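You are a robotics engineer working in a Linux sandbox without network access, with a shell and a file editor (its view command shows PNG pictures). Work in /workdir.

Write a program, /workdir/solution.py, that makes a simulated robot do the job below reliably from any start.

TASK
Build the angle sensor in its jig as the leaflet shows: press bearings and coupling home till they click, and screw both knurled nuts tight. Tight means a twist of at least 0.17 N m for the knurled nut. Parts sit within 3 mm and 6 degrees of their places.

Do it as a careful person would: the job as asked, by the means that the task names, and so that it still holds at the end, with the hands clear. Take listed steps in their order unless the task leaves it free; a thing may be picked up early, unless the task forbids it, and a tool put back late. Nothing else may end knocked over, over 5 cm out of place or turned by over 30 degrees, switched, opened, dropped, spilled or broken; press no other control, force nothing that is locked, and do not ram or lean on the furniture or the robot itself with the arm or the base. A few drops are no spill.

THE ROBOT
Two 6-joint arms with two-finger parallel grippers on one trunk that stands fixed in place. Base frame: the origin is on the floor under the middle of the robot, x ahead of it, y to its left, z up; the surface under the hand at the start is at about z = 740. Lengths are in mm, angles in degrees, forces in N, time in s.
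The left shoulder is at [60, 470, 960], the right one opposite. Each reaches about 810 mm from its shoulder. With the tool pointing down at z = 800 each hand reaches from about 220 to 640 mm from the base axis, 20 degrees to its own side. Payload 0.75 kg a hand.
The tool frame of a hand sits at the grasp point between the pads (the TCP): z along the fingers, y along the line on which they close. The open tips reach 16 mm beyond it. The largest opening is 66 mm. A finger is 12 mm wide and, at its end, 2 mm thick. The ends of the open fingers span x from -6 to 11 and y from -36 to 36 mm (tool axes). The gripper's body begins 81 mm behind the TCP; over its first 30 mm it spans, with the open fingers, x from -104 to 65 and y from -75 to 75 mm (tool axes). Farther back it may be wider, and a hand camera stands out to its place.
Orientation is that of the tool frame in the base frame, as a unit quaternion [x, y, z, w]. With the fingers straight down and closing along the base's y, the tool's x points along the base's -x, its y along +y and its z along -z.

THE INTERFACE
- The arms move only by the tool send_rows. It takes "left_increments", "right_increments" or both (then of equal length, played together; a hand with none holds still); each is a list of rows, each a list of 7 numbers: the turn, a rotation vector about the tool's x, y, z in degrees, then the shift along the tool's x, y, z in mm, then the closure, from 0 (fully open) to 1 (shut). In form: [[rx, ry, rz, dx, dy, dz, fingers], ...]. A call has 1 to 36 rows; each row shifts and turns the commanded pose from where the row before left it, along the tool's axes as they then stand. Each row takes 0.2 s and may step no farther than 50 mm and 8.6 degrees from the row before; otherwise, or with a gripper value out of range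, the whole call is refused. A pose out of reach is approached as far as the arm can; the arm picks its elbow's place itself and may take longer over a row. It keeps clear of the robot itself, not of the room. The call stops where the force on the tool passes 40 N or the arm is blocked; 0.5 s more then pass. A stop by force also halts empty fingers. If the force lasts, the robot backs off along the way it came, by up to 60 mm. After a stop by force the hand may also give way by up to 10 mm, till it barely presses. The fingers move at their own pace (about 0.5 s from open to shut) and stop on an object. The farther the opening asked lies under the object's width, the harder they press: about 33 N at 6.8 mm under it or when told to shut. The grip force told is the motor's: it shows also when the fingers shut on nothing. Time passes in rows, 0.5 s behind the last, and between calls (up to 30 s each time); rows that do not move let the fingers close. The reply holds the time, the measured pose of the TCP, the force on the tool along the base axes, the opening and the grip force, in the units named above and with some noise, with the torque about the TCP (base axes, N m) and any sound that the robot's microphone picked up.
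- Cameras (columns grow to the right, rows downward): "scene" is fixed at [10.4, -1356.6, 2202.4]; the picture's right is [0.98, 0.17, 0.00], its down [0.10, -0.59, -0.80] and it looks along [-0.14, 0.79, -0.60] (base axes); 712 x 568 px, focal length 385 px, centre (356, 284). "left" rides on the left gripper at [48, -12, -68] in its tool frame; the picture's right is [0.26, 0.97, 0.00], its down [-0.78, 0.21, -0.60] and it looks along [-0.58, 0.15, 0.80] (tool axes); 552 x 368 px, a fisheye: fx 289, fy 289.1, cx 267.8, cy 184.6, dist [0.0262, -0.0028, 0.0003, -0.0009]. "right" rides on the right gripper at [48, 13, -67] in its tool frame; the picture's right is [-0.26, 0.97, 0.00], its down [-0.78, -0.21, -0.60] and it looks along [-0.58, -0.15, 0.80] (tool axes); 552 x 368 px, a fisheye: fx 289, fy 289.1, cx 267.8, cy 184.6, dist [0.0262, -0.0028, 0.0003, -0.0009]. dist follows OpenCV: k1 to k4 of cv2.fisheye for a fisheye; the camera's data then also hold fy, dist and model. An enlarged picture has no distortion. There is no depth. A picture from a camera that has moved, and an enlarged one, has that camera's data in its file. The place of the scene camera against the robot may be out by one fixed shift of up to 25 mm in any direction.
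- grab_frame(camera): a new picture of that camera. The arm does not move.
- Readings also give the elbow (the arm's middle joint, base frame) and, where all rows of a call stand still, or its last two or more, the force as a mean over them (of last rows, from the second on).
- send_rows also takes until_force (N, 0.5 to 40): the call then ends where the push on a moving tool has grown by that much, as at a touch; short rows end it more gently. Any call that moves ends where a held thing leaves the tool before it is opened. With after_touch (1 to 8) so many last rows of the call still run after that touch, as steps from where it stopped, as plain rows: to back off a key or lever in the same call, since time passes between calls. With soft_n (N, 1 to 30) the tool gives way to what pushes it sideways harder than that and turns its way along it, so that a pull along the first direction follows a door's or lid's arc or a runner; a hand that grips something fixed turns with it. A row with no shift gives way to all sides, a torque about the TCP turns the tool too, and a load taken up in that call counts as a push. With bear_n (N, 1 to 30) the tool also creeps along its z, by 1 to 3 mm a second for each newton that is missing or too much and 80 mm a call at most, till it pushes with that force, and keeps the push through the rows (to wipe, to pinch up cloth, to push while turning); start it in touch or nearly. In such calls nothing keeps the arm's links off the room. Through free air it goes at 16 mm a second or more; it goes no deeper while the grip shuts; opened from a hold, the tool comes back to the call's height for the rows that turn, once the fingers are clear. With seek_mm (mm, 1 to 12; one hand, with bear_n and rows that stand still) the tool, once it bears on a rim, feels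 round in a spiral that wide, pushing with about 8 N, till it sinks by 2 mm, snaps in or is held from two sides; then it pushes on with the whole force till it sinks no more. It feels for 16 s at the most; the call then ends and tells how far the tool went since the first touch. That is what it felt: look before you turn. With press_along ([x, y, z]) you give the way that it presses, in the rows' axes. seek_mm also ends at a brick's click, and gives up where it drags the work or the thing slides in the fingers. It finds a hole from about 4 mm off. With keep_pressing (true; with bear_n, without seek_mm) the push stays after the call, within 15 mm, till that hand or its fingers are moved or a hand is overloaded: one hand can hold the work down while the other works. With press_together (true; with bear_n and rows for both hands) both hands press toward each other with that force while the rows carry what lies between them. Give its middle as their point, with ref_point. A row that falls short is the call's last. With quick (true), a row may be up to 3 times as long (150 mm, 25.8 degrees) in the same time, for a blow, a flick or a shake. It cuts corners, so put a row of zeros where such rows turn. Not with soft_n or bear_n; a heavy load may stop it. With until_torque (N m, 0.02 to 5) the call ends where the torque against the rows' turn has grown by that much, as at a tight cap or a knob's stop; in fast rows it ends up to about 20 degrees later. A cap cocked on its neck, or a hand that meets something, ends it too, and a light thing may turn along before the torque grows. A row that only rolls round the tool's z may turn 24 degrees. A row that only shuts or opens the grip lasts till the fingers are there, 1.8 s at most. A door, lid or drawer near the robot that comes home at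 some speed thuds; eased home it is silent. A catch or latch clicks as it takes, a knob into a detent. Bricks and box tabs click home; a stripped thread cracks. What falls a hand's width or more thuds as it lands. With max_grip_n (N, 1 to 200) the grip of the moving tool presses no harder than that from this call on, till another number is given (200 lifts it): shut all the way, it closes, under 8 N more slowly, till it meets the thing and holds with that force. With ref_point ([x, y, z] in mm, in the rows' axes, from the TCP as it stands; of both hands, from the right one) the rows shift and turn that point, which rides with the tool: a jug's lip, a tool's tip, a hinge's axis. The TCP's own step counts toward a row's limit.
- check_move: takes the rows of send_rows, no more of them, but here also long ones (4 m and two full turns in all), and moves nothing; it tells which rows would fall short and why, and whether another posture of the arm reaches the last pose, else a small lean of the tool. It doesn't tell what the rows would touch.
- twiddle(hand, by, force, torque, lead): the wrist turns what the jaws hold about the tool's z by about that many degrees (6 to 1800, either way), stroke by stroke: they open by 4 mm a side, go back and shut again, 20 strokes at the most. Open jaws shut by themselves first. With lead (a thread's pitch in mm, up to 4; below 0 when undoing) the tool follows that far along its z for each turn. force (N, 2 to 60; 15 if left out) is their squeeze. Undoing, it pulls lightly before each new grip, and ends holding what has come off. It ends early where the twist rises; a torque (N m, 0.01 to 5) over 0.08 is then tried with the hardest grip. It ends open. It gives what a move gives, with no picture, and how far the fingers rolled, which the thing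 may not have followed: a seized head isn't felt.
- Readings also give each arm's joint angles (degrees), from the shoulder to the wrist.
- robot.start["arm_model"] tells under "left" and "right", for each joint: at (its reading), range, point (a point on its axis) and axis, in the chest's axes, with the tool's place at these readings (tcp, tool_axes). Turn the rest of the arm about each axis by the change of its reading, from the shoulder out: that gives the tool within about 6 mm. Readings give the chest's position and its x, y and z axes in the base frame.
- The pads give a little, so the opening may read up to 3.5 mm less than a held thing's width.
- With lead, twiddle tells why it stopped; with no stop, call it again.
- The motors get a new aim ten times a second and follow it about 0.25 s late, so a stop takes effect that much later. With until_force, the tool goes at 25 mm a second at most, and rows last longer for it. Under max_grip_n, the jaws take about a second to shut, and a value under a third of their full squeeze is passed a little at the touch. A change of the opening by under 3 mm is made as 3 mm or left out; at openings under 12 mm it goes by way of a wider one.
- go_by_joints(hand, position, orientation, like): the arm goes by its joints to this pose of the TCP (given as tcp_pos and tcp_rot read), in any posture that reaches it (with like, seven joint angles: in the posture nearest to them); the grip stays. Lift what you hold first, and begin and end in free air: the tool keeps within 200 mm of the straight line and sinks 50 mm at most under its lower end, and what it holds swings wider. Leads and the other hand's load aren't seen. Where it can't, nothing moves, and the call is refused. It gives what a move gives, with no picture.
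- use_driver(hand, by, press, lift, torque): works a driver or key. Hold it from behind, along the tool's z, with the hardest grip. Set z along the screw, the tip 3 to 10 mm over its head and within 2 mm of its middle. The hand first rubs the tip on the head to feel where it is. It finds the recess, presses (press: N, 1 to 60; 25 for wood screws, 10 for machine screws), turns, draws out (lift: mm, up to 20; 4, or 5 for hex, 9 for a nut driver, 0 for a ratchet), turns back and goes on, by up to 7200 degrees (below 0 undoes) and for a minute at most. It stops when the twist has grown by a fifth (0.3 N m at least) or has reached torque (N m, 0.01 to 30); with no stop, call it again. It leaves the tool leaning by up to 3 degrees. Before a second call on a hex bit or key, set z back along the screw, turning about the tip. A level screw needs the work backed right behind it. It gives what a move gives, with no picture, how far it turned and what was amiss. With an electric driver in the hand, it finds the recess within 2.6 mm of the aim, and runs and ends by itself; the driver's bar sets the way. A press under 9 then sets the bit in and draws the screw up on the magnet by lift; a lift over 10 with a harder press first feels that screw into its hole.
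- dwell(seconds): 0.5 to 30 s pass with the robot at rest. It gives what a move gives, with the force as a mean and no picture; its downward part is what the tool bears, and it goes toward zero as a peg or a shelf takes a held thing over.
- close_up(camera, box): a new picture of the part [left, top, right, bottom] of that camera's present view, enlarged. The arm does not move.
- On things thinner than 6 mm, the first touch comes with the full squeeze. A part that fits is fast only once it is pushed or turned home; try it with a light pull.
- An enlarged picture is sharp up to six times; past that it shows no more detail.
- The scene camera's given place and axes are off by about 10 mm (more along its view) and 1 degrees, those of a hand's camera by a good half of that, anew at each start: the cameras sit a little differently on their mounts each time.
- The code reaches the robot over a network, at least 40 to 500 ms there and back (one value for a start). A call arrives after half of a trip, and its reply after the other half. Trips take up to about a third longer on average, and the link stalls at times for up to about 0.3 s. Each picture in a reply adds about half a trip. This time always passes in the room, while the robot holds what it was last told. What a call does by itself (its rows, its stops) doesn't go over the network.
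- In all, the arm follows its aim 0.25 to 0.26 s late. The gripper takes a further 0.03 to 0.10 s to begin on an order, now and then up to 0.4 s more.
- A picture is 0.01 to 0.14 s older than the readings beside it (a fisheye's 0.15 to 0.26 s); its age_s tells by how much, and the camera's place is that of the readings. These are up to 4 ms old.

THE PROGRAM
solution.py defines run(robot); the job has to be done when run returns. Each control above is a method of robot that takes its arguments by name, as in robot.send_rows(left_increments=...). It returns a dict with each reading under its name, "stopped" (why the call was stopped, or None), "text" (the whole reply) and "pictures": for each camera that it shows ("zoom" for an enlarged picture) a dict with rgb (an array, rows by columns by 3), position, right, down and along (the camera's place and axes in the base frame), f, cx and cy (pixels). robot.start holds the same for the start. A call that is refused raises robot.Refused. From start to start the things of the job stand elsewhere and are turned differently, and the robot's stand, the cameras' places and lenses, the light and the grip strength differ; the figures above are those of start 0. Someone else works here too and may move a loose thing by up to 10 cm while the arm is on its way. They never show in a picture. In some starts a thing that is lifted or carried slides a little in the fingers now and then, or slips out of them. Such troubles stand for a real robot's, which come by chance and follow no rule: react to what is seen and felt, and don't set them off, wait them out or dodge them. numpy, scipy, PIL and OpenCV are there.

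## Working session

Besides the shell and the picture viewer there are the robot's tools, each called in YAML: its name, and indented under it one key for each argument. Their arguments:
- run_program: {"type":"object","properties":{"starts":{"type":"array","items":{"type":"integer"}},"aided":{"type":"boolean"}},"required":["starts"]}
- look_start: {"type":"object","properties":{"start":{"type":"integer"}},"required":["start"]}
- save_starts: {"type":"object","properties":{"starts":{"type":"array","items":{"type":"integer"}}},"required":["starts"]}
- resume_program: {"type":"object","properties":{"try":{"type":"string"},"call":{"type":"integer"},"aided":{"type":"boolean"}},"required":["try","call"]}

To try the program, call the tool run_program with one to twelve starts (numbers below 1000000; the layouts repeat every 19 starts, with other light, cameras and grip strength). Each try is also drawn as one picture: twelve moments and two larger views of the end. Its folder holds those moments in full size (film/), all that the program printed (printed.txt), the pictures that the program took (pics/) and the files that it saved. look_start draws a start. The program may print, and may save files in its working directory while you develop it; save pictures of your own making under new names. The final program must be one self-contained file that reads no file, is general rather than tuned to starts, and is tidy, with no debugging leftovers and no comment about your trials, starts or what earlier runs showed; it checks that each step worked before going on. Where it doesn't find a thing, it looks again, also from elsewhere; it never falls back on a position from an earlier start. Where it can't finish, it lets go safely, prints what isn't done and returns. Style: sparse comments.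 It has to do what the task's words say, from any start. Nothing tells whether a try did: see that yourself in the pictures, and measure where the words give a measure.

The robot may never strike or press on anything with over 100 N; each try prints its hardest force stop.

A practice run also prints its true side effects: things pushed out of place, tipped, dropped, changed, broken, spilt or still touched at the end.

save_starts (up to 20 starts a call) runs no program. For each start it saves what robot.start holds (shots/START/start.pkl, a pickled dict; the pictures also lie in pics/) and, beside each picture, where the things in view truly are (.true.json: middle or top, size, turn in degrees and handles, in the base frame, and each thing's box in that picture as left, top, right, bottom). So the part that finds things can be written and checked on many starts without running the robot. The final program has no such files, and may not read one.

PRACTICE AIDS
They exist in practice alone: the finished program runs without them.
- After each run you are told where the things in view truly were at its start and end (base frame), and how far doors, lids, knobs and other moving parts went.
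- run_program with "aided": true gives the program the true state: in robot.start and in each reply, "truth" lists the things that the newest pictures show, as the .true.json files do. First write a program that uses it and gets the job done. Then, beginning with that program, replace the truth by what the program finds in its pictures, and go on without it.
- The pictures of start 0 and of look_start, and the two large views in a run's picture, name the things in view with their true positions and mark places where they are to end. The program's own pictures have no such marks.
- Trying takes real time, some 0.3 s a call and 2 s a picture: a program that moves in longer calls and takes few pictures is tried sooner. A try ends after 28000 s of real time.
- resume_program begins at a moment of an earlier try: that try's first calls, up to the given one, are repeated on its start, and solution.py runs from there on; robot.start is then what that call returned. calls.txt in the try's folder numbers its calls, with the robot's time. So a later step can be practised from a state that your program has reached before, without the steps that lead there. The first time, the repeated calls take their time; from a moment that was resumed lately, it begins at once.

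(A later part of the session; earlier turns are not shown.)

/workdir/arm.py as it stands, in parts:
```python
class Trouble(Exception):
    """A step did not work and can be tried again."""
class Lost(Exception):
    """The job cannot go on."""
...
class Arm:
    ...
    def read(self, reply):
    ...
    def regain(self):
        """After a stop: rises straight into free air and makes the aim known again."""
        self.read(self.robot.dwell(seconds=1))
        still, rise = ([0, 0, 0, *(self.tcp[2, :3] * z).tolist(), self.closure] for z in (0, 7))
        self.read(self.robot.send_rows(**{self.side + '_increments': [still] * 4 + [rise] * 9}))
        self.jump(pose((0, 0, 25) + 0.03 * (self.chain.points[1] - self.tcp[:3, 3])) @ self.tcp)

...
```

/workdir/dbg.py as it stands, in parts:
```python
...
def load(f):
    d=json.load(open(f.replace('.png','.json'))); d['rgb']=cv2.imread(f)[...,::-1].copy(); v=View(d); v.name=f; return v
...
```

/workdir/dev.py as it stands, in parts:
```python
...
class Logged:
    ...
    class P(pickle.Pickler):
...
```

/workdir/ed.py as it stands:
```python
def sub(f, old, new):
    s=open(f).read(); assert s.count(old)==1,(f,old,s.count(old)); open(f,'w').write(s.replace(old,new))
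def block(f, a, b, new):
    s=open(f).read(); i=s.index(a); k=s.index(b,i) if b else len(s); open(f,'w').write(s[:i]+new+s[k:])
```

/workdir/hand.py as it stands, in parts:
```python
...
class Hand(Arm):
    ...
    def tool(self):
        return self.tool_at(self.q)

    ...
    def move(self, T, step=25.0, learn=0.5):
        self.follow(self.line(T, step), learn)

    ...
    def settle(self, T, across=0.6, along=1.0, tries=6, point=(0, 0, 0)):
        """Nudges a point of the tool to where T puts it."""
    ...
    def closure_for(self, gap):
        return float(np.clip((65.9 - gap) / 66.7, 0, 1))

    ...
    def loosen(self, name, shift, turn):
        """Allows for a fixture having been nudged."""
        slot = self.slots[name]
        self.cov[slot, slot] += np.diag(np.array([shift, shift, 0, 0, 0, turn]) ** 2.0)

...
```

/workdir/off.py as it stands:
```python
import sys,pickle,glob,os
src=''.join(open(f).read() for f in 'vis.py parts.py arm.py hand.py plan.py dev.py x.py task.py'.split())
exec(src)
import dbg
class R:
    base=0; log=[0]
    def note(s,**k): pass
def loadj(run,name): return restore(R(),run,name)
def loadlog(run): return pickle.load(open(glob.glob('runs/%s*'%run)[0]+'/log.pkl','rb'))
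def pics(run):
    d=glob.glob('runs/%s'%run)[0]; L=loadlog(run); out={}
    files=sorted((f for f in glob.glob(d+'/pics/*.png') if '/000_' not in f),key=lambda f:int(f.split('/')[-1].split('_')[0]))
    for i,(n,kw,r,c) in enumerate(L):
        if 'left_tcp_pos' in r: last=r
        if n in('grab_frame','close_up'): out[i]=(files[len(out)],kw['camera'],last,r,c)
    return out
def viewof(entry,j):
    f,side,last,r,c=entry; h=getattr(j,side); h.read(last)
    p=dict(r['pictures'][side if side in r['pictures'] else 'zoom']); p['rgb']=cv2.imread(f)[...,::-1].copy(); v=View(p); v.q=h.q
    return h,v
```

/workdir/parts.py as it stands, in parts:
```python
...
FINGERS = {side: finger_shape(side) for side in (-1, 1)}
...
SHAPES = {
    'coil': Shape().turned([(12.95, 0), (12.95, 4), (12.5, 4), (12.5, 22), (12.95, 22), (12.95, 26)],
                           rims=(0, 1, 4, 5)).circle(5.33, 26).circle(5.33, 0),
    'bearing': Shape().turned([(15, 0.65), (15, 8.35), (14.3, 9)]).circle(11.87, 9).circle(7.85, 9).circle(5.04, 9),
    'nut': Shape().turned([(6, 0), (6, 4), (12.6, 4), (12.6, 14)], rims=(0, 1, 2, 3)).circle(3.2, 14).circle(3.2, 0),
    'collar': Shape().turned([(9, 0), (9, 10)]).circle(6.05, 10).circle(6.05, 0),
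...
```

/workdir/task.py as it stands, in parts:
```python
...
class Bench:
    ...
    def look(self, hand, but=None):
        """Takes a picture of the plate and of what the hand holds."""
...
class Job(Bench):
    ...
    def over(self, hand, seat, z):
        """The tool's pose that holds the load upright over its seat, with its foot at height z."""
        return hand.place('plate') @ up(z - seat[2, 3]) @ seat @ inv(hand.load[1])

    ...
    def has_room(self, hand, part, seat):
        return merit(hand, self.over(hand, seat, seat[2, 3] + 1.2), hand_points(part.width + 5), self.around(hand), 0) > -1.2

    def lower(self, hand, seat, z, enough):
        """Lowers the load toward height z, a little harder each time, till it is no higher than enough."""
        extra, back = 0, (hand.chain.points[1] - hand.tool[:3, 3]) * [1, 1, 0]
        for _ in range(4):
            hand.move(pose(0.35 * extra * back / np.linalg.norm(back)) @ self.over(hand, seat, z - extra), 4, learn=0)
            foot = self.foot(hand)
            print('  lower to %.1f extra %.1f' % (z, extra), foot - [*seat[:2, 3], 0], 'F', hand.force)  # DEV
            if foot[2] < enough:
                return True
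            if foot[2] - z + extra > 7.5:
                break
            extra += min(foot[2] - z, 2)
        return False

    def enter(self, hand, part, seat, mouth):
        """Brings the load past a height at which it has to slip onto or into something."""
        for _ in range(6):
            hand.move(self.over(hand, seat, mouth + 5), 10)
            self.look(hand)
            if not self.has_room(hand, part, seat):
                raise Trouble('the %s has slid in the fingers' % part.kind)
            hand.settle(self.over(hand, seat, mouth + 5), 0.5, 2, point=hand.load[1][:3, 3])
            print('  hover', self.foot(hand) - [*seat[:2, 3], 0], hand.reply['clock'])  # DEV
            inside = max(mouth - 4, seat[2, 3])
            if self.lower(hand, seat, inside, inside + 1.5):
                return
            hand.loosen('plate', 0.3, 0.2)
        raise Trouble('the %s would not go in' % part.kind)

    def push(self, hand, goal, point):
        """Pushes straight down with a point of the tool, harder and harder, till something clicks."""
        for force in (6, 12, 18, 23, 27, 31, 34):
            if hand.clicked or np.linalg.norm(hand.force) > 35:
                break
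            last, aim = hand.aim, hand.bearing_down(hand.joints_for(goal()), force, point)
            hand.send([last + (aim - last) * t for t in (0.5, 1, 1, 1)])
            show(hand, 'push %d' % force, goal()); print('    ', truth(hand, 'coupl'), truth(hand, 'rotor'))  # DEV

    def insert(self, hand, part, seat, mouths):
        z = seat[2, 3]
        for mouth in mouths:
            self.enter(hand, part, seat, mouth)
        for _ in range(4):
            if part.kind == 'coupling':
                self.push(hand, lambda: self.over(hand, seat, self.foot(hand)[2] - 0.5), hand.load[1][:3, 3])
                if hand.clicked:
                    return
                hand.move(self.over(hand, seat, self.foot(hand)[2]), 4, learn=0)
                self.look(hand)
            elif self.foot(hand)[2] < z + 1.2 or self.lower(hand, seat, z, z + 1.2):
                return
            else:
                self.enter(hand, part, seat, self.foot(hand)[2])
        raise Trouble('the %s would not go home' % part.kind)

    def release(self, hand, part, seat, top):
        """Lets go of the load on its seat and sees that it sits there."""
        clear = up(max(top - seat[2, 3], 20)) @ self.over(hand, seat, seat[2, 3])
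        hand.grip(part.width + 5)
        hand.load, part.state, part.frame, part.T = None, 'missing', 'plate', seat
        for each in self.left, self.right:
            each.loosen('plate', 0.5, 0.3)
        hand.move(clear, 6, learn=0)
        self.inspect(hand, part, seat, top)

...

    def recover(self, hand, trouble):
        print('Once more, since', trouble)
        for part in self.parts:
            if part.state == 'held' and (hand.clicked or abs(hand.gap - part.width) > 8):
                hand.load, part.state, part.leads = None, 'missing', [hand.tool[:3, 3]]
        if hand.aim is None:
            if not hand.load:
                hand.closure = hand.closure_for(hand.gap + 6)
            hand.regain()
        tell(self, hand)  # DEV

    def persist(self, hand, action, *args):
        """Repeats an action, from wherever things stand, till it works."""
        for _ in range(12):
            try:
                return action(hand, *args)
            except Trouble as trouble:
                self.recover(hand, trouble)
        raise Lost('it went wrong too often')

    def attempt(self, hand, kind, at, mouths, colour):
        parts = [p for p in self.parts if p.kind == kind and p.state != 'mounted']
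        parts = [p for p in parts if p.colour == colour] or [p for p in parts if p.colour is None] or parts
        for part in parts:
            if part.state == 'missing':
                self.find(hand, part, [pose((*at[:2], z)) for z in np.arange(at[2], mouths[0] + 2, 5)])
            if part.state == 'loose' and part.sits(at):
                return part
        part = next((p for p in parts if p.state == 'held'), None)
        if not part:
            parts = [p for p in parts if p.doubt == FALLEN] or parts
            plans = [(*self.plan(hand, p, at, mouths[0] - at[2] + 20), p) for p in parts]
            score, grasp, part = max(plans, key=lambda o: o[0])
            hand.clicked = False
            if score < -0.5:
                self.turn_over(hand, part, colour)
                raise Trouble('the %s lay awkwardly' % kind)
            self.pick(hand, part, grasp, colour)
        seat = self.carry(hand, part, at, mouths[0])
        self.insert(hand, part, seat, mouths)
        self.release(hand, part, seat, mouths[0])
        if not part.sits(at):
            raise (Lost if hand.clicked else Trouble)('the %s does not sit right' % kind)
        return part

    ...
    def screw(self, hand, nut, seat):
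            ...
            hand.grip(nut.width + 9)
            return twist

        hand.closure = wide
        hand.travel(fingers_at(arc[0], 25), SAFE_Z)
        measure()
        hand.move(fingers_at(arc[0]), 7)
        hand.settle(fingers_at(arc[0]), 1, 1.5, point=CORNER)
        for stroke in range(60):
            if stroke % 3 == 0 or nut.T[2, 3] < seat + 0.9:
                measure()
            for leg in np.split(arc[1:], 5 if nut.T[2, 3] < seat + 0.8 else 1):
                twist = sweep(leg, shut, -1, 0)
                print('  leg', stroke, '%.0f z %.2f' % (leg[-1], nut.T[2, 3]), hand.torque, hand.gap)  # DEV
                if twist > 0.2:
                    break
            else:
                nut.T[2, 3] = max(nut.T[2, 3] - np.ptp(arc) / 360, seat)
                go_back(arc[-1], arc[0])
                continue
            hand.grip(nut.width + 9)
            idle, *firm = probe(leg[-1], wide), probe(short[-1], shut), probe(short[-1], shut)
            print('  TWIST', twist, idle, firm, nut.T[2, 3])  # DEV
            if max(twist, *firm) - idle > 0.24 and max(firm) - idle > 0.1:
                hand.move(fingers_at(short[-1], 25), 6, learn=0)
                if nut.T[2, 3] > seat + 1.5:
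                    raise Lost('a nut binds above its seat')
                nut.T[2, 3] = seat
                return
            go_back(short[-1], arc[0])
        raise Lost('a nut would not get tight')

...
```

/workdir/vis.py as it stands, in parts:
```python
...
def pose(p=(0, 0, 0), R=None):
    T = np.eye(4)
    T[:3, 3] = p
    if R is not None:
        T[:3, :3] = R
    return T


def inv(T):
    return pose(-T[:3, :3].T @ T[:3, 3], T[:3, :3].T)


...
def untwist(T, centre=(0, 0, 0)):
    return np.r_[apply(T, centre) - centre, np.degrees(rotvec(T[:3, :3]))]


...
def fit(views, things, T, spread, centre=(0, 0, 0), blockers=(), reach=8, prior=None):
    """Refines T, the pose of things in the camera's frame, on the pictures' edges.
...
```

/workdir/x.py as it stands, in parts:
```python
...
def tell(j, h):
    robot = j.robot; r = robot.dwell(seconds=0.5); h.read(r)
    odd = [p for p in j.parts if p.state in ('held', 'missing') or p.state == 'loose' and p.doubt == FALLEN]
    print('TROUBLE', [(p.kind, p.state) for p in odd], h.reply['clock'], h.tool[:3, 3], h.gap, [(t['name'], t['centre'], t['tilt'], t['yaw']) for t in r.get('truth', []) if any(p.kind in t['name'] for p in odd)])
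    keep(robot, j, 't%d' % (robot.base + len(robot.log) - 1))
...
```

```bash
cd /workdir && cat > lw.py <<'E'
import re,glob,sys,collections
for run in sorted(glob.glob('runs/0%s*'%sys.argv[1])):
    kind=None; seq=[]
    def flush():
        if seq and (len([s for s in seq if s=='H'])>(2 if kind in('bridge','bearing2') else 1) or sum(s!='H' for s in seq)>4): print(run[-10:],kind,' '.join(seq))
    nb=0
    for l in open(run+'/out.txt'):
        m=re.match('== MOUNT (\w+)',l)
        if m:
            flush(); seq=[]; kind=m.group(1)
            if kind=='bearing':
                nb+=1; kind+=str(nb)
        if l.startswith('  hover'): seq.append('H')
        if l.startswith('Once more'): seq.append('<%s>'%l[17:45].strip())
        m=re.match(r'  lower to (\S+) extra (\S+) \[(.*?)\] F \[(.*?)\]',l)
        if m:
            f=[float(x) for x in m.group(3).split()]; F=[float(x) for x in m.group(4).split()]
            seq.append('%s>%.1f(%.0f|%.0fN)'%(m.group(1),f[2],(f[0]**2+f[1]**2)**.5,sum(x*x for x in F)**.5))
    flush()
E
python3 lw.py 43 | cut -c1-420; python3 lw.py 38 | cut -c1-300 | head -60
```

```text
43_start19 coil H 26.0>27.5(1|7N) 26.0>26.4(0|2N) 0.0>2.8(0|3N) 0.0>3.3(1|3N) 0.0>0.1(0|5N)
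43_start19 rotor <sabotage> H 5.0>7.5(1|2N) 5.0>5.8(0|2N) 2.0>4.0(1|1N) 2.0>1.9(1|2N)
43_start19 pillar <sabotage> H 55.3>54.5(1|2N) 0.0>2.4(1|4N) 0.0>1.8(1|3N) 0.0>0.1(1|3N)
43_start19 coupling <sabotage> <the coupling is not where it> <the arm fell short> <the arm fell short> <the arm fell short> <the arm fell short> <the arm fell short> <the arm fell short> <the arm fell short> <the arm fell short> <the arm fell short> <the arm fell short>
43_start20 coil H 26.0>27.5(1|7N) 0.0>11.7(2|24N) H 7.7>8.4(1|2N) 0.0>0.2(0|6N)
43_start20 bridge H 68.0>68.3(1|2N) H 55.3>55.9(0|0N) 42.0>50.0(1|13N) H 46.0>49.9(1|8N) 46.0>49.9(1|9N) 46.0>49.7(2|12N) H 46.0>46.5(0|2N) 42.0>42.6(1|6N)
43_start20 nut <sabotage> <the nut has to be taken anew> <the nut is not where it was> <the arm fell short> <the arm fell short> <the arm fell short> <the arm fell short> <the arm fell short> <the arm fell short> <the arm fell short> <the arm fell short> <the arm fell short>
43_start22 coil <sabotage> H 26.0>28.6(1|8N) 26.0>28.9(1|7N) 26.0>28.3(2|8N) 26.0>25.9(1|8N) 0.0>18.7(5|30N) H 14.7>15.3(0|6N) 0.0>0.5(1|5N)
43_start22 bridge H 68.0>69.4(1|1N) H 55.3>57.4(0|1N) 55.3>54.4(1|3N) 42.0>44.7(2|3N) 42.0>41.6(1|5N)
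43_start22 coupling <sabotage> H 68.0>69.8(0|8N) 68.0>70.0(1|4N) 68.0>69.7(1|10N) 68.0>69.2(2|13N)
43_start23 coil H 26.0>27.1(0|2N) 0.0>7.0(2|12N) 0.0>6.8(2|6N) H 2.8>5.5(0|5N) 2.8>4.8(1|1N) 2.8>3.8(0|6N) 0.0>3.7(0|6N) 0.0>2.0(0|7N) 0.0>-0.3(0|7N)
43_start23 coil H 26.0>27.6(1|5N) 26.0>27.9(1|7N) 26.0>24.4(0|2N) 0.0>3.5(1|5N) 0.0>0.2(1|1N)
43_start23 coupling <sabotage> H 68.0>70.8(1|4N) 68.0>70.5(2|4N) 68.0>70.3(2|12N) 68.0>70.2(2|12N) H 68.0>70.8(1|3N) 68.0>70.1(1|7N) 68.0>69.8(2|12N) 68.0>69.8(2|12N) H 68.0>70.7(1|3N) 68.0>70.0(1|6N) 68.0>69.8(1|11N) 68.0>69.1(0|7N)
43_start24 bearing1 <sabotage> <stopped in row 12 (left hand> <the bearing is not where it> <the bearing is not where it> <the bearing is not where it>
43_start26 coil <sabotage> H 26.0>28.4(0|3N) 26.0>26.9(0|5N) 0.0>1.9(1|7N) 0.0>-0.1(1|4N)
43_start26 rotor H 5.0>9.4(1|2N) 5.0>8.5(1|4N) 5.0>7.7(2|2N) 5.0>5.1(2|4N) 2.0>5.7(1|7N) 2.0>4.2(1|3N) 2.0>3.1(1|4N)
43_start26 pillar <sabotage> H 55.3>56.5(0|4N) 0.0>11.2(5|5N) <the plate does not look as i> H 55.3>56.5(1|2N) 0.0>9.7(4|6N) H 5.7>15.4(4|8N) <the plate does not look as i> H 55.3>55.2(1|10N) 0.0>24.6(9|10N) <the plate does not look as i> H 55.3>57.8(2|1N) 55.3>57.1(2|8N) 55.3>57.1(2|7N) 55.3>56.7(1|4N) 0.0>17.7(7|7N) <the plate does not look as i> H 55.3>55.8(0|2N) 0.0>18.3(8|7N) <the plate does not look as i> H 55.
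43_start26 pillar <sabotage> H 55.3>57.1(1|1N) 55.3>54.3(0|2N) 0.0>3.4(2|4N) 0.0>2.3(2|4N) 0.0>-0.1(2|5N)
43_start26 bridge <sabotage> H 68.0>67.8(1|2N) H 55.3>57.1(0|2N) 55.3>54.0(1|1N) 42.0>45.5(2|4N) 42.0>42.5(0|4N)
43_start27 coil <the coil is not where it was> H 26.0>29.0(2|0N) 26.0>24.3(1|2N) 0.0>2.9(1|6N) 0.0>-0.1(1|5N)
43_start27 pillar <sabotage> H 55.3>57.8(1|3N) 55.3>55.1(1|3N) 0.0>1.9(1|7N) 0.0>-0.3(1|3N)
43_start28 rotor <sabotage> H 5.0>7.6(0|10N) 5.0>5.6(0|1N) 2.0>4.1(0|8N) 2.0>2.5(1|1N)
43_start28 pillar H 55.3>59.6(3|3N) 55.3>59.2(4|9N) 55.3>59.2(4|11N) H 55.3>58.5(1|4N) 55.3>58.1(3|9N) 55.3>54.5(0|5N) 0.0>31.3(8|34N) H 27.3>29.5(1|3N) 27.3>26.0(1|2N) 0.0>0.5(1|6N)
43_start28 pillar H 55.3>54.3(1|5N) 0.0>10.9(7|9N) H 6.9>17.8(4|12N) <the plate does not look as i> <the plate does not look as i> <the plate does not look as i> <the plate does not look as i> <the plate does not look as i> <the plate does not look as i> <the plate does not look as i> <the plate does not look as i> <the plate does not look as i> <the plate does not look as i> <the plate does not look as i> <the plate
43_start29 coil <the coil is not where it was> <sabotage> H 26.0>27.8(1|2N) 26.0>25.3(1|2N) 0.0>2.9(1|5N) 0.0>0.3(0|4N)
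43_start29 collar <sabotage> H 68.0>69.2(1|2N) 31.0>64.7(11|16N) H 60.7>69.1(2|5N) H 60.7>66.0(1|5N) 60.7>65.2(1|6N) 60.7>64.8(1|7N) H 60.7>68.2(3|8N) <the collar has slid in the f> <the collar has to be taken a> H 68.0>69.2(1|2N) 31.0>31.5(2|4N)
38_start10 coil <stopped in row 8 (left hand)> H 26.0>28.3(1|7N) 26.0>25.1(1|8N) 0.0>2.5(1|6N) 0.0>0.3(1|5N)
38_start10 bridge H 68.0>70.7(1|7N) 68.0>64.6(2|3N) H 55.3>59.0(2|6N) 55.3>59.1(2|8N) 55.3>59.1(2|8N) H 55.3>56.0(1|2N) 42.0>43.1(0|1N)
38_start10 bearing2 H 68.0>69.6(0|2N) 68.0>67.0(0|7N) H 51.0>52.4(0|2N) 51.0>52.3(0|6N) 51.0>51.6(0|5N)
38_start10 nut <stopped in row 5 (right hand> <the plate does not look as i> <the nut has to be taken anew> <the plate does not look as i> <the nut has to be taken anew> <the nut has to be taken anew> <the plate does not look as i> <the nut has to be taken anew>
38_start11 rotor <stopped in row 5 (right hand> H 5.0>7.7(1|3N) 5.0>5.9(0|2N) 2.0>3.6(0|7N) 2.0>2.3(0|5N)
38_start11 nut H 55.6>58.8(1|9N) 55.6>58.6(1|7N) 55.6>57.1(1|6N) 55.6>57.2(1|7N) H 55.6>56.5(0|13N)
38_start12 coupling H 68.0>71.3(2|5N) 68.0>70.3(1|7N) 68.0>70.0(1|9N) 68.0>69.5(1|7N) <the coupling would not go ho> <the plate does not look as i> <the plate does not look as i> <the plate does not look as i> H 68.0>71.3(1|3N) 68.0>70.8(1|5N) 68.0>70.5(2|10N) 68.0>69.8(2|12N) H 68.0>71.5(1|3N) 68.0
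38_start14 bridge H 68.0>71.5(1|1N) 68.0>69.5(1|7N) H 55.3>54.5(0|1N) 42.0>43.3(1|1N) 42.0>42.5(0|3N)
38_start14 coupling H 68.0>71.2(1|3N) 68.0>70.7(1|4N) 68.0>69.9(2|11N) 68.0>69.5(2|10N) <the coupling does not sit ri> <the plate does not look as i> <the plate does not look as i> <the plate does not look as i> <the plate does not look as i> <the plate does not look as i> <the plate does not look a
38_start15 coil H 26.0>30.4(3|2N) 26.0>29.8(4|12N) 26.0>29.8(4|13N) H 26.0>27.9(1|2N) 26.0>26.1(1|6N) 0.0>0.2(1|5N)
38_start15 bearing2 H 68.0>66.2(1|2N) H 51.0>52.5(0|5N) 51.0>52.5(1|5N) 51.0>52.4(1|6N) 51.0>52.4(1|7N) 51.0>52.2(1|11N) 51.0>52.2(1|9N) H 51.0>52.5(0|4N) 51.0>52.5(0|6N) 51.0>52.3(0|7N) 51.0>52.5(0|3N) 51.0>52.3(1|10N) H 51.0>54.1(1|2N) 51.0>52.7(0|6N) 51.0>52.5(0|8N) 51.0>52.6(0|5N) 51.0>52.5(0|6N
38_start15 coupling H 68.0>70.5(1|4N) 68.0>70.2(1|3N) 68.0>69.6(1|10N) 68.0>68.2(0|7N) <the coupling would not go ho> H 68.0>70.9(1|3N) 68.0>70.2(1|6N) 68.0>70.1(1|8N) 68.0>70.0(1|8N) H 68.0>71.2(1|3N) 68.0>70.9(1|10N) 68.0>70.4(2|12N) 68.0>67.6(0|5N)
38_start16 coil H 26.0>26.9(0|1N) 0.0>14.4(3|20N) H 10.4>10.1(1|1N) 0.0>0.1(0|5N)
38_start16 coupling H 68.0>71.0(2|3N) 68.0>70.4(2|6N) 68.0>70.0(2|9N) 68.0>68.9(1|5N) <the coupling does not sit ri> H 68.0>66.7(1|13N) <the coupling would not go ho> <stopped in row 6 (right hand> <the coupling has to be taken> <the plate does not look as i> <the plate does not look as i> <the plat
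38_start17 bridge H 68.0>69.9(2|2N) 68.0>69.6(2|9N) 68.0>67.5(1|2N) H 55.3>54.9(1|1N) 42.0>43.7(0|1N) 42.0>41.2(1|2N)
38_start17 coupling H 68.0>70.7(1|3N) 68.0>69.6(1|5N) 68.0>69.0(1|8N) <the coupling would not go ho> <the coupling has slid in the> <the coupling has to be taken> <the plate does not look as i> <the plate does not look as i> <the plate does not look as i> <the plate does not look as i> <the plate do
038_start6 coil <the coil is not where it was> H 26.0>28.4(0|3N) 26.0>26.1(0|2N) 0.0>3.0(0|8N) 0.0>0.1(0|5N)
038_start6 coupling H 68.0>70.4(1|5N) 68.0>70.3(2|10N) 68.0>69.4(1|7N) <the coupling would not go ho> <the coupling has slid in the> <the plate does not look as i> <the plate does not look as i> <the plate does not look as i> <the plate does not look as i> <the plate does not look as i> <the plate d
038_start8 coil H 26.0>27.4(1|5N) 0.0>13.4(3|26N) H 9.4>10.3(0|5N) 0.0>1.4(1|6N) 0.0>-0.0(1|2N)
038_start8 rotor H 5.0>7.8(0|2N) 5.0>7.0(0|1N) 5.0>5.7(0|3N) 2.0>4.4(1|9N) 2.0>2.1(1|4N)
038_start8 bridge H 68.0>69.6(1|0N) 68.0>67.3(1|0N) H 55.3>56.0(0|3N) 42.0>50.2(1|11N) H 46.2>48.2(1|3N) 46.2>46.1(0|3N) 42.0>45.0(1|6N) 42.0>43.5(1|3N) 42.0>42.6(1|6N)
038_start8 coupling H 68.0>70.9(1|3N) 68.0>70.5(1|5N) 68.0>70.0(2|12N) 68.0>69.8(2|12N) H 68.0>71.6(1|3N) 68.0>70.6(1|4N) 68.0>70.0(2|8N) 68.0>70.0(2|12N) H 68.0>71.4(1|3N) 68.0>70.5(1|5N) 68.0>70.3(1|10N) 68.0>70.3(2|12N) H 68.0>71.3(1|3N) 68.0>70.2(1|5N) 68.0>69.7(1|8N) 68.0>68.5(1|7N) <the coupli
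038_start9 rotor <the fingers missed the rotor> <the fingers missed the rotor> <stopped in row 3 (right hand> H 5.0>7.3(1|2N) 5.0>5.9(1|4N) 2.0>3.5(1|5N) 2.0>1.9(1|3N)
038_start9 coupling H 68.0>71.0(1|3N) 68.0>69.3(1|7N) <the coupling would not go ho> <the coupling has to be taken> H 68.0>71.0(1|3N) 68.0>69.9(1|5N) 68.0>69.8(2|9N) 68.0>69.7(2|11N) H 68.0>70.7(1|4N) 68.0>69.9(1|5N) 68.0>69.5(1|9N) <the coupling does not sit ri> <the coupling has slid in the> <the /workdir/lw.py:8: SyntaxWarning: invalid escape sequence '\w'
  m=re.match('== MOUNT (\w+)',l)
/workdir/lw.py:8: SyntaxWarning: invalid escape sequence '\w'
  m=re.match('== MOUNT (\w+)',l)
```

```bash
cd /workdir && for r in 043_start22 043_start23 039_start8 040_start17 041_start17 042_start8; do echo "=== $r"; tac runs/$r/out.txt | awk '/hover/{c++} {print} c>=1{exit}' | tac | grep -v 'see share' | cut -c1-220 | head -30; done
```

```text
=== 043_start22
  hover [-0.35 -0.26 77.47] 1436.2
  lower to 68.0 extra 0.0 [-0.36 -0.05 69.81] F [-4.  -4.9  5. ]
  lower to 68.0 extra 1.8 [ 0.15  0.7  69.98] F [-0.8 -0.9  3.9]
  lower to 68.0 extra 3.8 [ 0.61  0.88 69.72] F [-0.9  0.5 10.2]
  lower to 68.0 extra 5.5 [ 1.19  1.02 69.19] F [-2.3 -0.4 13.2]
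  push 6 t 1443.1 miss [ 1.    0.9   0.5   0.36 -0.3   0.12] F [-4.85 -5.11  6.95] gap 23.0 32.6  []
     ([1.0, 1.0, 69.0], 2) ([1.0, 1.0, 24.0], 0)
  push 12 t 1444.5 miss [ 0.65  0.44  0.5   0.38 -0.05  0.24] F [-1.87 -2.59 10.67] gap 23.0 33.3  []
     ([1.0, 1.0, 67.0], 2) ([1.0, 1.0, 24.0], 0)
  push 18 t 1446.0 miss [ 0.75  0.12  0.5   0.48 -0.01 -0.08] F [-0.78 -1.41 15.87] gap 23.0 32.8  []
     ([1.0, 1.0, 66.0], 3) ([1.0, 0.0, 24.0], 0)
  push 23 t 1447.4 miss [ 0.13 -0.27  0.5   0.42  0.39 -0.21] F [ 5.31  3.98 17.83] gap 23.0 32.8  ['heard: snap']
     ([0.0, 0.0, 62.0], 2) ([0.0, 0.0, 24.0], 1)
  sight plate share 0.68 odd 2.0 [-0.27  0.1  -0.18 -0.    0.03  0.08] [0.16 0.09 0.09 0.07 0.12 0.11]
INSPECT coupling 0.71 [ 0.14 -0.01  0.25  1.24  2.04  0.  ] [([541.0, 1.0, 835.0], 3)]
CHECKPOINT s16 call 866
ALL DONE 1455.7
=== 043_start23
  hover [-0.09  0.33 78.05] 1406.1
  lower to 68.0 extra 0.0 [ 0.96  0.26 70.67] F [1.5 0.4 2.8]
  lower to 68.0 extra 2.0 [ 0.43  0.48 70.04] F [1.1 1.1 5.6]
  lower to 68.0 extra 4.0 [ 1.19  0.82 69.84] F [-0.6  1.6 11.2]
  lower to 68.0 extra 5.8 [ 0.48 -0.11 69.09] F [1.  0.8 6.5]
  push 6 t 1413.3 miss [ 0.45  0.11  0.5   0.15 -0.4   0.04] F [-3.72 -4.92  6.66] gap 22.8 32.8  []
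     ([0.0, 1.0, 69.0], 0) ([0.0, 1.0, 24.0], 0)
  push 12 t 1414.7 miss [ 0.48 -0.35  0.5   0.27 -0.11 -0.14] F [-1.31 -1.39 11.7 ] gap 22.8 33.1  []
     ([0.0, 1.0, 68.0], 1) ([0.0, 1.0, 24.0], 0)
  push 18 t 1416.1 miss [ 0.15 -0.42  0.5   0.35  0.01 -0.09] F [-0.15 -1.63 15.6 ] gap 22.8 33.0  []
     ([0.0, 1.0, 67.0], 1) ([0.0, 1.0, 24.0], 0)
  push 23 t 1417.5 miss [-0.16 -0.68  0.5   0.41  0.4  -0.15] F [ 1.17 -0.92 18.84] gap 22.8 33.0  []
     ([0.0, 0.0, 66.0], 1) ([0.0, 0.0, 24.0], 0)
  push 27 t 1418.9 miss [-0.04 -0.58  0.5   0.41  0.4  -0.16] F [ 5.93  4.94 19.55] gap 22.8 32.9  ['heard: snap']
     ([0.0, 0.0, 62.0], 1) ([0.0, 0.0, 24.0], 0)
  sight plate share 0.65 odd 0.0 [-0.03  0.01 -0.01 -0.    0.02  0.02] [0.13 0.07 0.07 0.06 0.09 0.09]
INSPECT coupling 0.67 [ 0.02 -0.06  0.1   0.9   0.63  0.  ] [([540.0, 0.0, 835.0], 1)]
CHECKPOINT s16 call 861
ALL DONE 1427.5
=== 039_start8
  hover [ 0.57 -0.25 77.78] 1269.4
  lower to 68.0 extra 0.0 [ 0.43  0.93 71.29] F [ 0.  -0.1  3.8]
  lower to 68.0 extra 2.0 [ 1.03  0.92 70.07] F [0.8 1.4 4.5]
  lower to 68.0 extra 4.0 [ 1.24  1.07 69.17] F [0.4 0.3 7.8]
  push 6 t 1275.1 miss [-0.01 -0.1   0.5   0.01 -0.11  0.18] F [1.08 0.69 7.49] gap 22.5 31.3  []
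     ([0.0, 0.0, 68.0], 1) ([0.0, 0.0, 24.0], 0)
  push 12 t 1276.5 miss [ 0.17 -0.3   0.5  -0.14 -0.27  0.11] F [ 2.64  2.24 11.73] gap 22.5 31.2  []
     ([0.0, 0.0, 67.0], 1) ([0.0, 0.0, 24.0], 0)
  push 18 t 1277.9 miss [-0.01 -0.6   0.5   0.05 -0.09  0.08] F [ 7.19  6.48 15.23] gap 22.5 31.1  []
     ([-1.0, 0.0, 67.0], 1) ([0.0, 0.0, 24.0], 0)
  push 23 t 1279.3 miss [ 0.08 -1.11  0.51 -0.05 -0.13  0.04] F [ 9.73  8.98 18.58] gap 22.5 31.4  []
     ([-1.0, 0.0, 66.0], 1) ([0.0, 0.0, 24.0], 0)
  push 27 t 1280.7 miss [ 0.11 -1.22  0.5   0.05 -0.09  0.07] F [ 8.98  7.66 21.19] gap 22.5 31.0  []
     ([-1.0, 0.0, 66.0], 1) ([0.0, 0.0, 24.0], 0)
  push 31 t 1282.0 miss [-0.79 -1.51  0.51 -0.24  0.07 -0.  ] F [10.78  9.66 21.83] gap 22.5 31.4  ['heard: snap']
     ([-1.0, -1.0, 62.0], 0) ([-1.0, -1.0, 24.0], 0)
  sight plate share 0.67 odd 4.8 [-0.86 -0.53 -0.06 -0.03  0.05  0.35] [0.15 0.1  0.1  0.08 0.11 0.1 ]
INSPECT coupling 0.58 [ 0.05 -0.25  0.12  0.26  0.03 -0.  ] [([539.0, -1.0, 835.0], 0)]
CHECKPOINT s16 call 731
ALL DONE 1290.6
END ([-1.0, -1.0, 62.0], 0)
=== 040_start17
  hover [ 0.12  0.21 77.91] 1454.3
  lower to 68.0 extra 0.0 [-0.12  1.59 71.02] F [-3.1 -3.7  1.9]
  lower to 68.0 extra 2.0 [ 0.93  0.31 69.06] F [0.7 1.  5.8]
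  push 6 t 1460.3 miss [-0.55 -0.6   0.5   0.1   0.05 -0.09] F [2.01 1.43 5.94] gap 23.0 32.8  []
     ([0.0, 0.0, 68.0], 1) ([0.0, 0.0, 24.0], 0)
  push 12 t 1462.0 miss [-0.37 -0.57  0.5   0.23  0.12 -0.18] F [ 3.37  2.61 11.73] gap 23.0 33.3  []
     ([0.0, 0.0, 67.0], 1) ([0.0, 0.0, 24.0], 0)
  push 18 t 1463.8 miss [-0.47 -0.71  0.5   0.1   0.2  -0.21] F [ 5.52  4.05 15.56] gap 23.0 33.1  []
     ([-1.0, 0.0, 67.0], 1) ([0.0, 0.0, 24.0], 0)
  push 23 t 1465.5 miss [-0.48 -0.94  0.5   0.27  0.14 -0.28] F [ 5.82  5.16 18.12] gap 23.0 33.1  []
     ([-1.0, 0.0, 66.0], 1) ([0.0, 0.0, 24.0], 0)
  push 27 t 1467.2 miss [-1.35 -1.52  0.51  0.03  0.56 -0.3 ] F [ 9.58  8.22 19.78] gap 22.8 32.5  ['heard: snap']
     ([-1.0, -1.0, 62.0], 6) ([0.0, 0.0, 24.0], 0)
  sight plate share 0.64 odd 5.6 [-0.66 -0.17 -0.29 -0.02  0.07  0.11] [0.14 0.08 0.08 0.07 0.11 0.1 ]
INSPECT coupling 0.61 [ 0.39 -0.36  0.17 -1.4  -4.98  0.01] [([539.0, -1.0, 835.0], 5)]
END ([-1.0, -1.0, 62.0], 5)
Traceback (most recent call last):
  File "solution.py", line 1274, in persist
    return action(hand, *args)
  File "solution.py", line 1300, in attempt
    raise Trouble('the %s does not sit right' % kind)
<run_path>.Trouble: the coupling does not sit right

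During handling of the above exception, another exception occurred:

Traceback (most recent call last):
  File "solution.py", line 847, in run
    try: main(R)
         ~~~~^^^
  File "solution.py", line 1438, in run
=== 041_start17
  hover [ 0.68  0.01 76.94] 1465.0
  lower to 68.0 extra 0.0 [ 0.64  0.95 70.32] F [0.5 0.8 4. ]
  lower to 68.0 extra 2.0 [ 0.68  1.05 69.5 ] F [1.9 0.2 6.9]
  lower to 68.0 extra 3.5 [ 0.96  0.67 68.13] F [1.7 2.  5.8]
  push 6 t 1472.1 miss [ 0.93  0.64  0.5   0.17 -0.09 -0.08] F [-5.59 -4.11  6.37] gap 23.0 32.8  []
     ([0.0, 0.0, 68.0], 0) ([0.0, 0.0, 24.0], 0)
  push 12 t 1473.8 miss [ 0.94  0.22  0.5   0.08 -0.14 -0.1 ] F [-3.33 -2.75 12.17] gap 23.0 33.0  []
     ([0.0, 0.0, 67.0], 0) ([0.0, 0.0, 24.0], 0)
  push 18 t 1475.5 miss [ 1.23  0.41  0.49 -0.   -0.51  0.21] F [ 0.69  0.06 16.22] gap 23.0 33.1  []
     ([1.0, 0.0, 66.0], 0) ([0.0, 0.0, 24.0], 0)
  push 23 t 1477.2 miss [ 0.78 -0.13  0.5  -0.28 -0.32  0.  ] F [ 1.84  2.59 18.66] gap 23.0 32.8  ['heard: snap']
     ([0.0, 0.0, 62.0], 1) ([0.0, 0.0, 24.0], 0)
  sight plate share 0.62 odd 3.4 [-0.1  -0.21 -0.22 -0.04  0.07 -0.11] [0.12 0.1  0.08 0.07 0.1  0.1 ]
INSPECT coupling 0.66 [ 0.28 -0.42 -0.28 -0.23  0.04  0.  ] [([540.0, 0.0, 835.0], 1)]
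END ([0.0, 0.0, 62.0], 1)
Traceback (most recent call last):
  File "solution.py", line 851, in run
    try: main(R)
         ~~~~^^^
  File "solution.py", line 1442, in run
    try: go(robot, j, 15)
         ~~^^^^^^^^^^^^^^
  File "solution.py", line 882, in go
    action(*args); keep(robot, j, 's%d' % (i + 1))
                   ~~~~^^^^^^^^^^^^^^^^^^^^^^^^^^^
  File "solution.py", line 865, in keep
    with open('ck_%s.pkl' % name, 'wb') as f: P(f).dump((n, obj))
                                              ~~~~~~~~~^^^^^^^^^^
AttributeError: Can't get local object 'run.<locals>.<lambda>'
=== 042_start8
  hover [ 0.19 -0.19 76.05] 1261.8
  lower to 68.0 extra 0.0 [-0.15  0.65 71.09] F [ 0.4 -0.6  2.7]
  lower to 68.0 extra 2.0 [ 0.05  0.64 70.36] F [1.1 1.  3.8]
  lower to 68.0 extra 4.0 [ 0.34  0.8  69.89] F [0.6 0.  5.1]
  lower to 68.0 extra 5.9 [ 0.68  0.38 68.57] F [3.4 2.8 7.4]
  push 6 t 1269.1 miss [ 0.18 -0.06  0.49  0.14 -0.51 -0.25] F [-3.7  -3.55  3.63] gap 22.5 30.9  []
     ([0.0, 0.0, 67.0], 1) ([-1.0, 0.0, 24.0], 0)
  push 12 t 1270.5 miss [ 0.73  0.35  0.49  0.18 -0.22 -0.32] F [-4.28 -4.8  11.62] gap 22.5 30.8  []
     ([0.0, 1.0, 67.0], 2) ([0.0, 0.0, 24.0], 1)
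  push 18 t 1271.8 miss [ 0.72  0.36  0.49  0.22 -0.2  -0.42] F [ 0.85  0.24 15.97] gap 22.5 31.5  []
     ([0.0, 1.0, 67.0], 2) ([0.0, 0.0, 24.0], 1)
  push 23 t 1273.2 miss [ 0.53 -0.29  0.5  -0.03 -0.19 -0.15] F [-1.58 -2.43 19.26] gap 22.5 30.7  []
     ([0.0, 0.0, 66.0], 2) ([-1.0, 0.0, 24.0], 0)
  push 27 t 1274.6 miss [ 0.4  -0.29  0.5   0.02  0.05 -0.19] F [ 1.53  0.81 21.1 ] gap 22.5 31.4  []
     ([-1.0, 0.0, 64.0], 2) ([-1.0, 0.0, 24.0], 0)
  push 31 t 1276.0 miss [ 0.78 -0.79  0.5   0.17 -0.23 -0.35] F [ 4.02  3.58 26.77] gap 22.5 31.1  ['heard: snap']
     ([0.0, 0.0, 62.0], 2) ([-1.0, 0.0, 24.0], 0)
  sight plate share 0.67 odd 3.2 [-0.22  0.12 -0.21 -0.    0.02  0.36] [0.15 0.1  0.09 0.07 0.11 0.1 ]
INSPECT coupling 0.57 [ 0.26 -0.24 -0.03 -0.83  0.67  0.  ] [([540.0, 0.0, 835.0], 1)]
CHECKPOINT s16 call 727
ALL DONE 1284.4
END ([0.0, 0.0, 62.0], 1)
```

```bash
cd /workdir && grep -H 'TWIST' runs/04[0-3]_start*/out.txt runs/03[789]_start*/out.txt | cut -c6-140
```

```text
043_start19/out.txt:  TWIST 0.32 -0.01 [np.float64(0.3), np.float64(0.33)] 50.24715851652775
043_start19/out.txt:  TWIST 0.4 0.03 [np.float64(0.36), np.float64(0.31)] 49.97749521444575
043_start22/out.txt:  TWIST 0.22 0.01 [np.float64(0.16), np.float64(0.21)] 50.14802939294259
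043_start22/out.txt:  TWIST 0.42 0.03 [np.float64(0.06), np.float64(0.1)] 50.109865271822514
043_start22/out.txt:  TWIST 0.39 0.03 [np.float64(0.12), np.float64(0.08)] 50.096201895087916
043_start22/out.txt:  TWIST 0.39 0.02 [np.float64(0.1), np.float64(0.11)] 50.030133620125866
043_start22/out.txt:  TWIST 0.44 0.01 [np.float64(0.14), np.float64(0.09)] 50.071022796118086
043_start22/out.txt:  TWIST 0.4 0.0 [np.float64(0.34), np.float64(0.26)] 50.15582334465296
043_start23/out.txt:  TWIST 0.39 0.04 [np.float64(0.13), np.float64(0.12)] 50.29217416385404
043_start23/out.txt:  TWIST 0.39 0.03 [np.float64(0.16), np.float64(0.17)] 50.17697627836105
043_start23/out.txt:  TWIST 0.37 0.02 [np.float64(0.0), np.float64(0.16)] 49.9580042375743
043_start26/out.txt:  TWIST 0.21 0.03 [np.float64(0.32), np.float64(0.3)] 49.845066556972256
043_start29/out.txt:  TWIST 0.36 0.03 [np.float64(0.28), np.float64(0.32)] 50.024136647555565
```

```bash
cd /workdir && cat > e_1.py <<'E'
from ed import *
block('task.py','    def lower(self','    def push(self','''    def lower(self, hand, seat, z, enough):
        """Lowers the load toward height z, a little harder each time, till it is no higher than enough."""
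        extra, back = 0, (hand.chain.points[1] - hand.tool[:3, 3]) * [1, 1, 0]
        for _ in range(4):
            hand.move(pose(0.35 * extra * back / np.linalg.norm(back)) @ self.over(hand, seat, z - extra), 4, learn=0)
            foot = self.foot(hand)
            print('  lower to %.1f extra %.1f' % (z, extra), foot - [*seat[:2, 3], 0], 'F', hand.force)  # DEV
            if np.hypot(*(foot - seat[:3, 3])[:2]) > 4.5:
                break
            if foot[2] < enough:
                return True
            if foot[2] - z + extra > 7.5:
                break
            extra += min(foot[2] - z, 2)
        return False

    def enter(self, hand, part, seat, mouth):
        """Brings the load past a height at which it has to slip onto or into something."""
        for _ in range(6):
            hand.move(self.over(hand, seat, mouth + 5), 10)
            self.look(hand)
            if not self.has_room(hand, part, seat):
                raise Trouble('the %s has slid in the fingers' % part.kind)
            hand.settle(self.over(hand, seat, mouth + 5), 0.5, 2, point=hand.load[1][:3, 3])
            print('  hover', self.foot(hand) - [*seat[:2, 3], 0], hand.reply['clock'])  # DEV
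            inside = max(mouth - 4, seat[2, 3])
            if self.lower(hand, seat, inside, inside + 1.5):
                return
            hand.loosen('plate', 0.3, 0.2)
        raise Trouble('the %s would not go in' % part.kind)

    def sink(self, hand, seat):
        """Lowers the load along its guide in short stages, so that it is not wedged hard if it sticks."""
        z = seat[2, 3]
        while self.foot(hand)[2] > z + 1.2:
            stage = max(self.foot(hand)[2] - 8, z)
            if not self.lower(hand, seat, stage, stage + (1.2 if stage == z else 4)):
                return False
        return True

''')
sub('task.py','(6, 12, 18, 23, 27, 31, 34)','(6, 12, 18, 23, 27, 31, 35, 39)')
block('task.py','    def insert(self','    def release(self','''    def insert(self, hand, part, seat, mouths):
        """Takes the load down to its seat. One that keeps sticking deep on its guide is never pulled off it."""
        for mouth in mouths:
            self.enter(hand, part, seat, mouth)
        for stalls in range(5):
            if part.kind == 'coupling':
                self.push(hand, lambda: self.over(hand, seat, self.foot(hand)[2] - 0.5), hand.load[1][:3, 3])
                if hand.clicked:
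                    return
            elif self.sink(hand, seat):
                return
            hand.move(self.over(hand, seat, self.foot(hand)[2]), 4, learn=0)
            hand.loosen('plate', 0.3, 0.2)
            self.look(hand)
            foot = self.foot(hand)
            print('  stall', foot - [*seat[:2, 3], 0], untwist(inv(self.over(hand, seat, foot[2])) @ hand.tool)[3:])  # DEV
            if foot[2] > mouths[0] - 4.5 or np.hypot(*(foot - seat[:3, 3])[:2]) > 5:
                self.enter(hand, part, seat, mouths[0])
            elif stalls >= 2:
                return
        raise Trouble('the %s would not go home' % part.kind)

''')
block('task.py','    def recover(self','    def attempt(self','''    def recover(self, hand, trouble):
        print('Once more, since', trouble)
        gone = [p for p in self.parts if p.state == 'held' and (hand.clicked or abs(hand.gap - p.width) > 8)]
        for part in gone:
            hand.load, part.state, part.leads = None, 'missing', [hand.tool[:3, 3]]
        if hand.aim is None:
            if not gone:
                hand.shunned.append(hand.tool)
            if not hand.load:
                hand.closure = hand.closure_for(hand.gap + 6)
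            hand.regain()
        tell(self, hand)  # DEV

    def persist(self, hand, action, *args):
        """Repeats an action, from wherever things stand, till it works."""
        hand.shunned = []
        for _ in range(12):
            try:
                return action(hand, *args)
            except Trouble as trouble:
                self.recover(hand, trouble)
        raise Lost('it went wrong too often')

''')
sub('task.py','''        for stroke in range(60):
''','''        proofs = 0
        for stroke in range(60):
''')
sub('task.py','''            if max(twist, *firm) - idle > 0.24 and max(firm) - idle > 0.1:
''','''            proofs += sum(reading - idle > 0.24 for reading in (twist, *firm))
            if proofs >= (2 if nut.T[2, 3] < seat + 0.8 else 7):
''')
E
cp task.py old/task_pre44.py; python3 e_1.py; grep -h 'Once more, since stop\|Once more, since the arm' runs/04*/out.txt runs/038*/out.txt | cut -c1-200 | sed 's/row [0-9]*/row N/' | sort | uniq -c | sort -rn | head
cat > ev8.py <<'E'
exec(open('off.py').read())
import collections
ALL={**SHAPES,**FINGERS}; ALL['bench']=SHAPES['bench and trunk']
out=collections.defaultdict(list)
for run in sys.argv[1:]:
    j=loadj(run,'s0'); P=pics(run)
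    for c,e in P.items():
        draws=e[4].get('draw',[])
        single=[d for d in draws if len(d[0])==1 and d[0][0][0] not in ('plate','kit tray','coil tray')]
        if not single or len(single)>20: continue
        h,v=viewof(e,j); best=0
        for th,bl in single[:1]:
            name,T=th[0]
            m=fit([v],[(ALL[name],np.eye(4))],T,[1,1,1,2,2,2],blockers=[(ALL[n],B) for n,B in bl if n],reach=4)
        kind='load' if len(bl)<=2 else 'inspect' if len(single)>1 or draws[0][0][0][0]=='plate' else 'pick'
        out[name,kind].append((round(m.share,2),run[-2:],c))
for k in sorted(out):
    s=sorted(out[k]); print(k,len(s),'median',s[len(s)//2][0],'low',[(float(a),b,c) for a,b,c in s[:4]])
E
python3 ev8.py 043_start22 043_start23 038_start7 038_start13 038_start11 2>&1 | cut -c1-200
```

```text
     19 Once more, since the arm fell short
      6 Once more, since stopped in row N (right hand): the held thing left the tool; the commanded pose is now the measured one
      4 Once more, since stopped in row N (left hand): the held thing left the tool; the commanded pose is now the measured one
      2 Once more, since stopped in row N (right hand): the force on the tool passed its limit at 40 N (the readings are from after the stop); the commanded pose is now the measured one
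      1 Once more, since stopped in row N (right hand): the force on the tool passed its limit at 43 N (the readings are from after the stop); the commanded pose is now the measured one
      1 Once more, since stopped in row N (right hand): the arm was blocked; the commanded pose is now the measured one
('bearing', 'inspect') 14 median 0.63 low [(0.0, '11', 436), (0.0, '13', 34), (0.0, '13', 37), (0.0, 't7', 49)]
('bearing', 'load') 30 median 0.7 low [(0.56, '13', 399), (0.64, '22', 478), (0.66, '13', 52), (0.66, '23', 514)]
('bearing', 'pick') 23 median 0.67 low [(0.0, '13', 30), (0.62, '23', 477), (0.62, '23', 494), (0.62, 't7', 33)]
('bridge', 'inspect') 5 median 0.67 low [(0.65, '13', 371), (0.66, '23', 436), (0.67, '23', 470), (0.68, '11', 415)]
('bridge', 'load') 17 median 0.67 low [(0.63, '13', 356), (0.64, '13', 350), (0.65, '11', 394), (0.65, '11', 397)]
('bridge', 'pick') 10 median 0.67 low [(0.64, '13', 343), (0.64, '23', 442), (0.65, '22', 423), (0.66, '23', 425)]
('coil', 'inspect') 24 median 0.66 low [(0.56, '13', 229), (0.58, '13', 204), (0.59, '11', 242), (0.59, '23', 238)]
('coil', 'load') 76 median 0.68 low [(0.58, '13', 167), (0.6, '11', 172), (0.6, '23', 174), (0.61, '13', 90)]
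('coil', 'pick') 50 median 0.71 low [(0.62, '23', 216), (0.65, '23', 73), (0.66, '11', 76), (0.66, '13', 79)]
('collar', 'inspect') 4 median 0.7 low [(0.66, '22', 338), (0.69, '11', 326), (0.7, '13', 282), (0.71, '23', 331)]
('collar', 'load') 13 median 0.65 low [(0.55, '11', 315), (0.56, '11', 312), (0.58, '11', 309), (0.6, '22', 332)]
('collar', 'pick') 10 median 0.65 low [(0.6, '11', 300), (0.61, '13', 256), (0.62, '22', 317), (0.63, '11', 303)]
('coupling', 'inspect') 4 median 0.59 low [(0.58, '13', 680), (0.59, '11', 760), (0.59, '23', 861), (0.63, '22', 866)]
('coupling', 'load') 16 median 0.63 low [(0.57, '23', 817), (0.59, '11', 743), (0.59, '23', 829), (0.6, '23', 820)]
('coupling', 'pick') 12 median 0.62 low [(0.52, '13', 656), (0.58, '22', 839), (0.59, '22', 822), (0.6, '13', 653)]
('nut', 'inspect') 131 median 0.73 low [(0.67, '13', 461), (0.68, '13', 453), (0.68, '13', 477), (0.68, '13', 497)]
('nut', 'load') 25 median 0.64 low [(0.53, '23', 549), (0.56, '23', 543), (0.58, '11', 494), (0.58, '11', 497)]
('nut', 'pick') 16 median 0.69 low [(0.62, '23', 535), (0.63, '13', 421), (0.63, '13', 541), (0.63, '13', 544)]
('pillar', 'inspect') 8 median 0.62 low [(0.55, '13', 337), (0.59, '23', 419), (0.6, '11', 355), (0.6, '11', 383)]
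('pillar', 'load') 26 median 0.63 low [(0.5, '13', 318), (0.52, '23', 343), (0.54, '22', 401), (0.58, '11', 337)]
('pillar', 'pick') 20 median 0.61 low [(0.46, '13', 310), (0.52, '11', 358), (0.53, '13', 313), (0.54, '22', 396)]
('rotor', 'inspect') 4 median 0.59 low [(0.58, '22', 314), (0.59, '13', 253), (0.59, '23', 290), (0.61, '11', 297)]
('rotor', 'load') 15 median 0.6 low [(0.56, '13', 244), (0.56, '22', 302), (0.58, '11', 284), (0.58, '13', 247)]
('rotor', 'pick') 14 median 0.58 low [(0.47, '23', 262), (0.51, '23', 265), (0.54, '23', 242), (0.56, '11', 246)]
```

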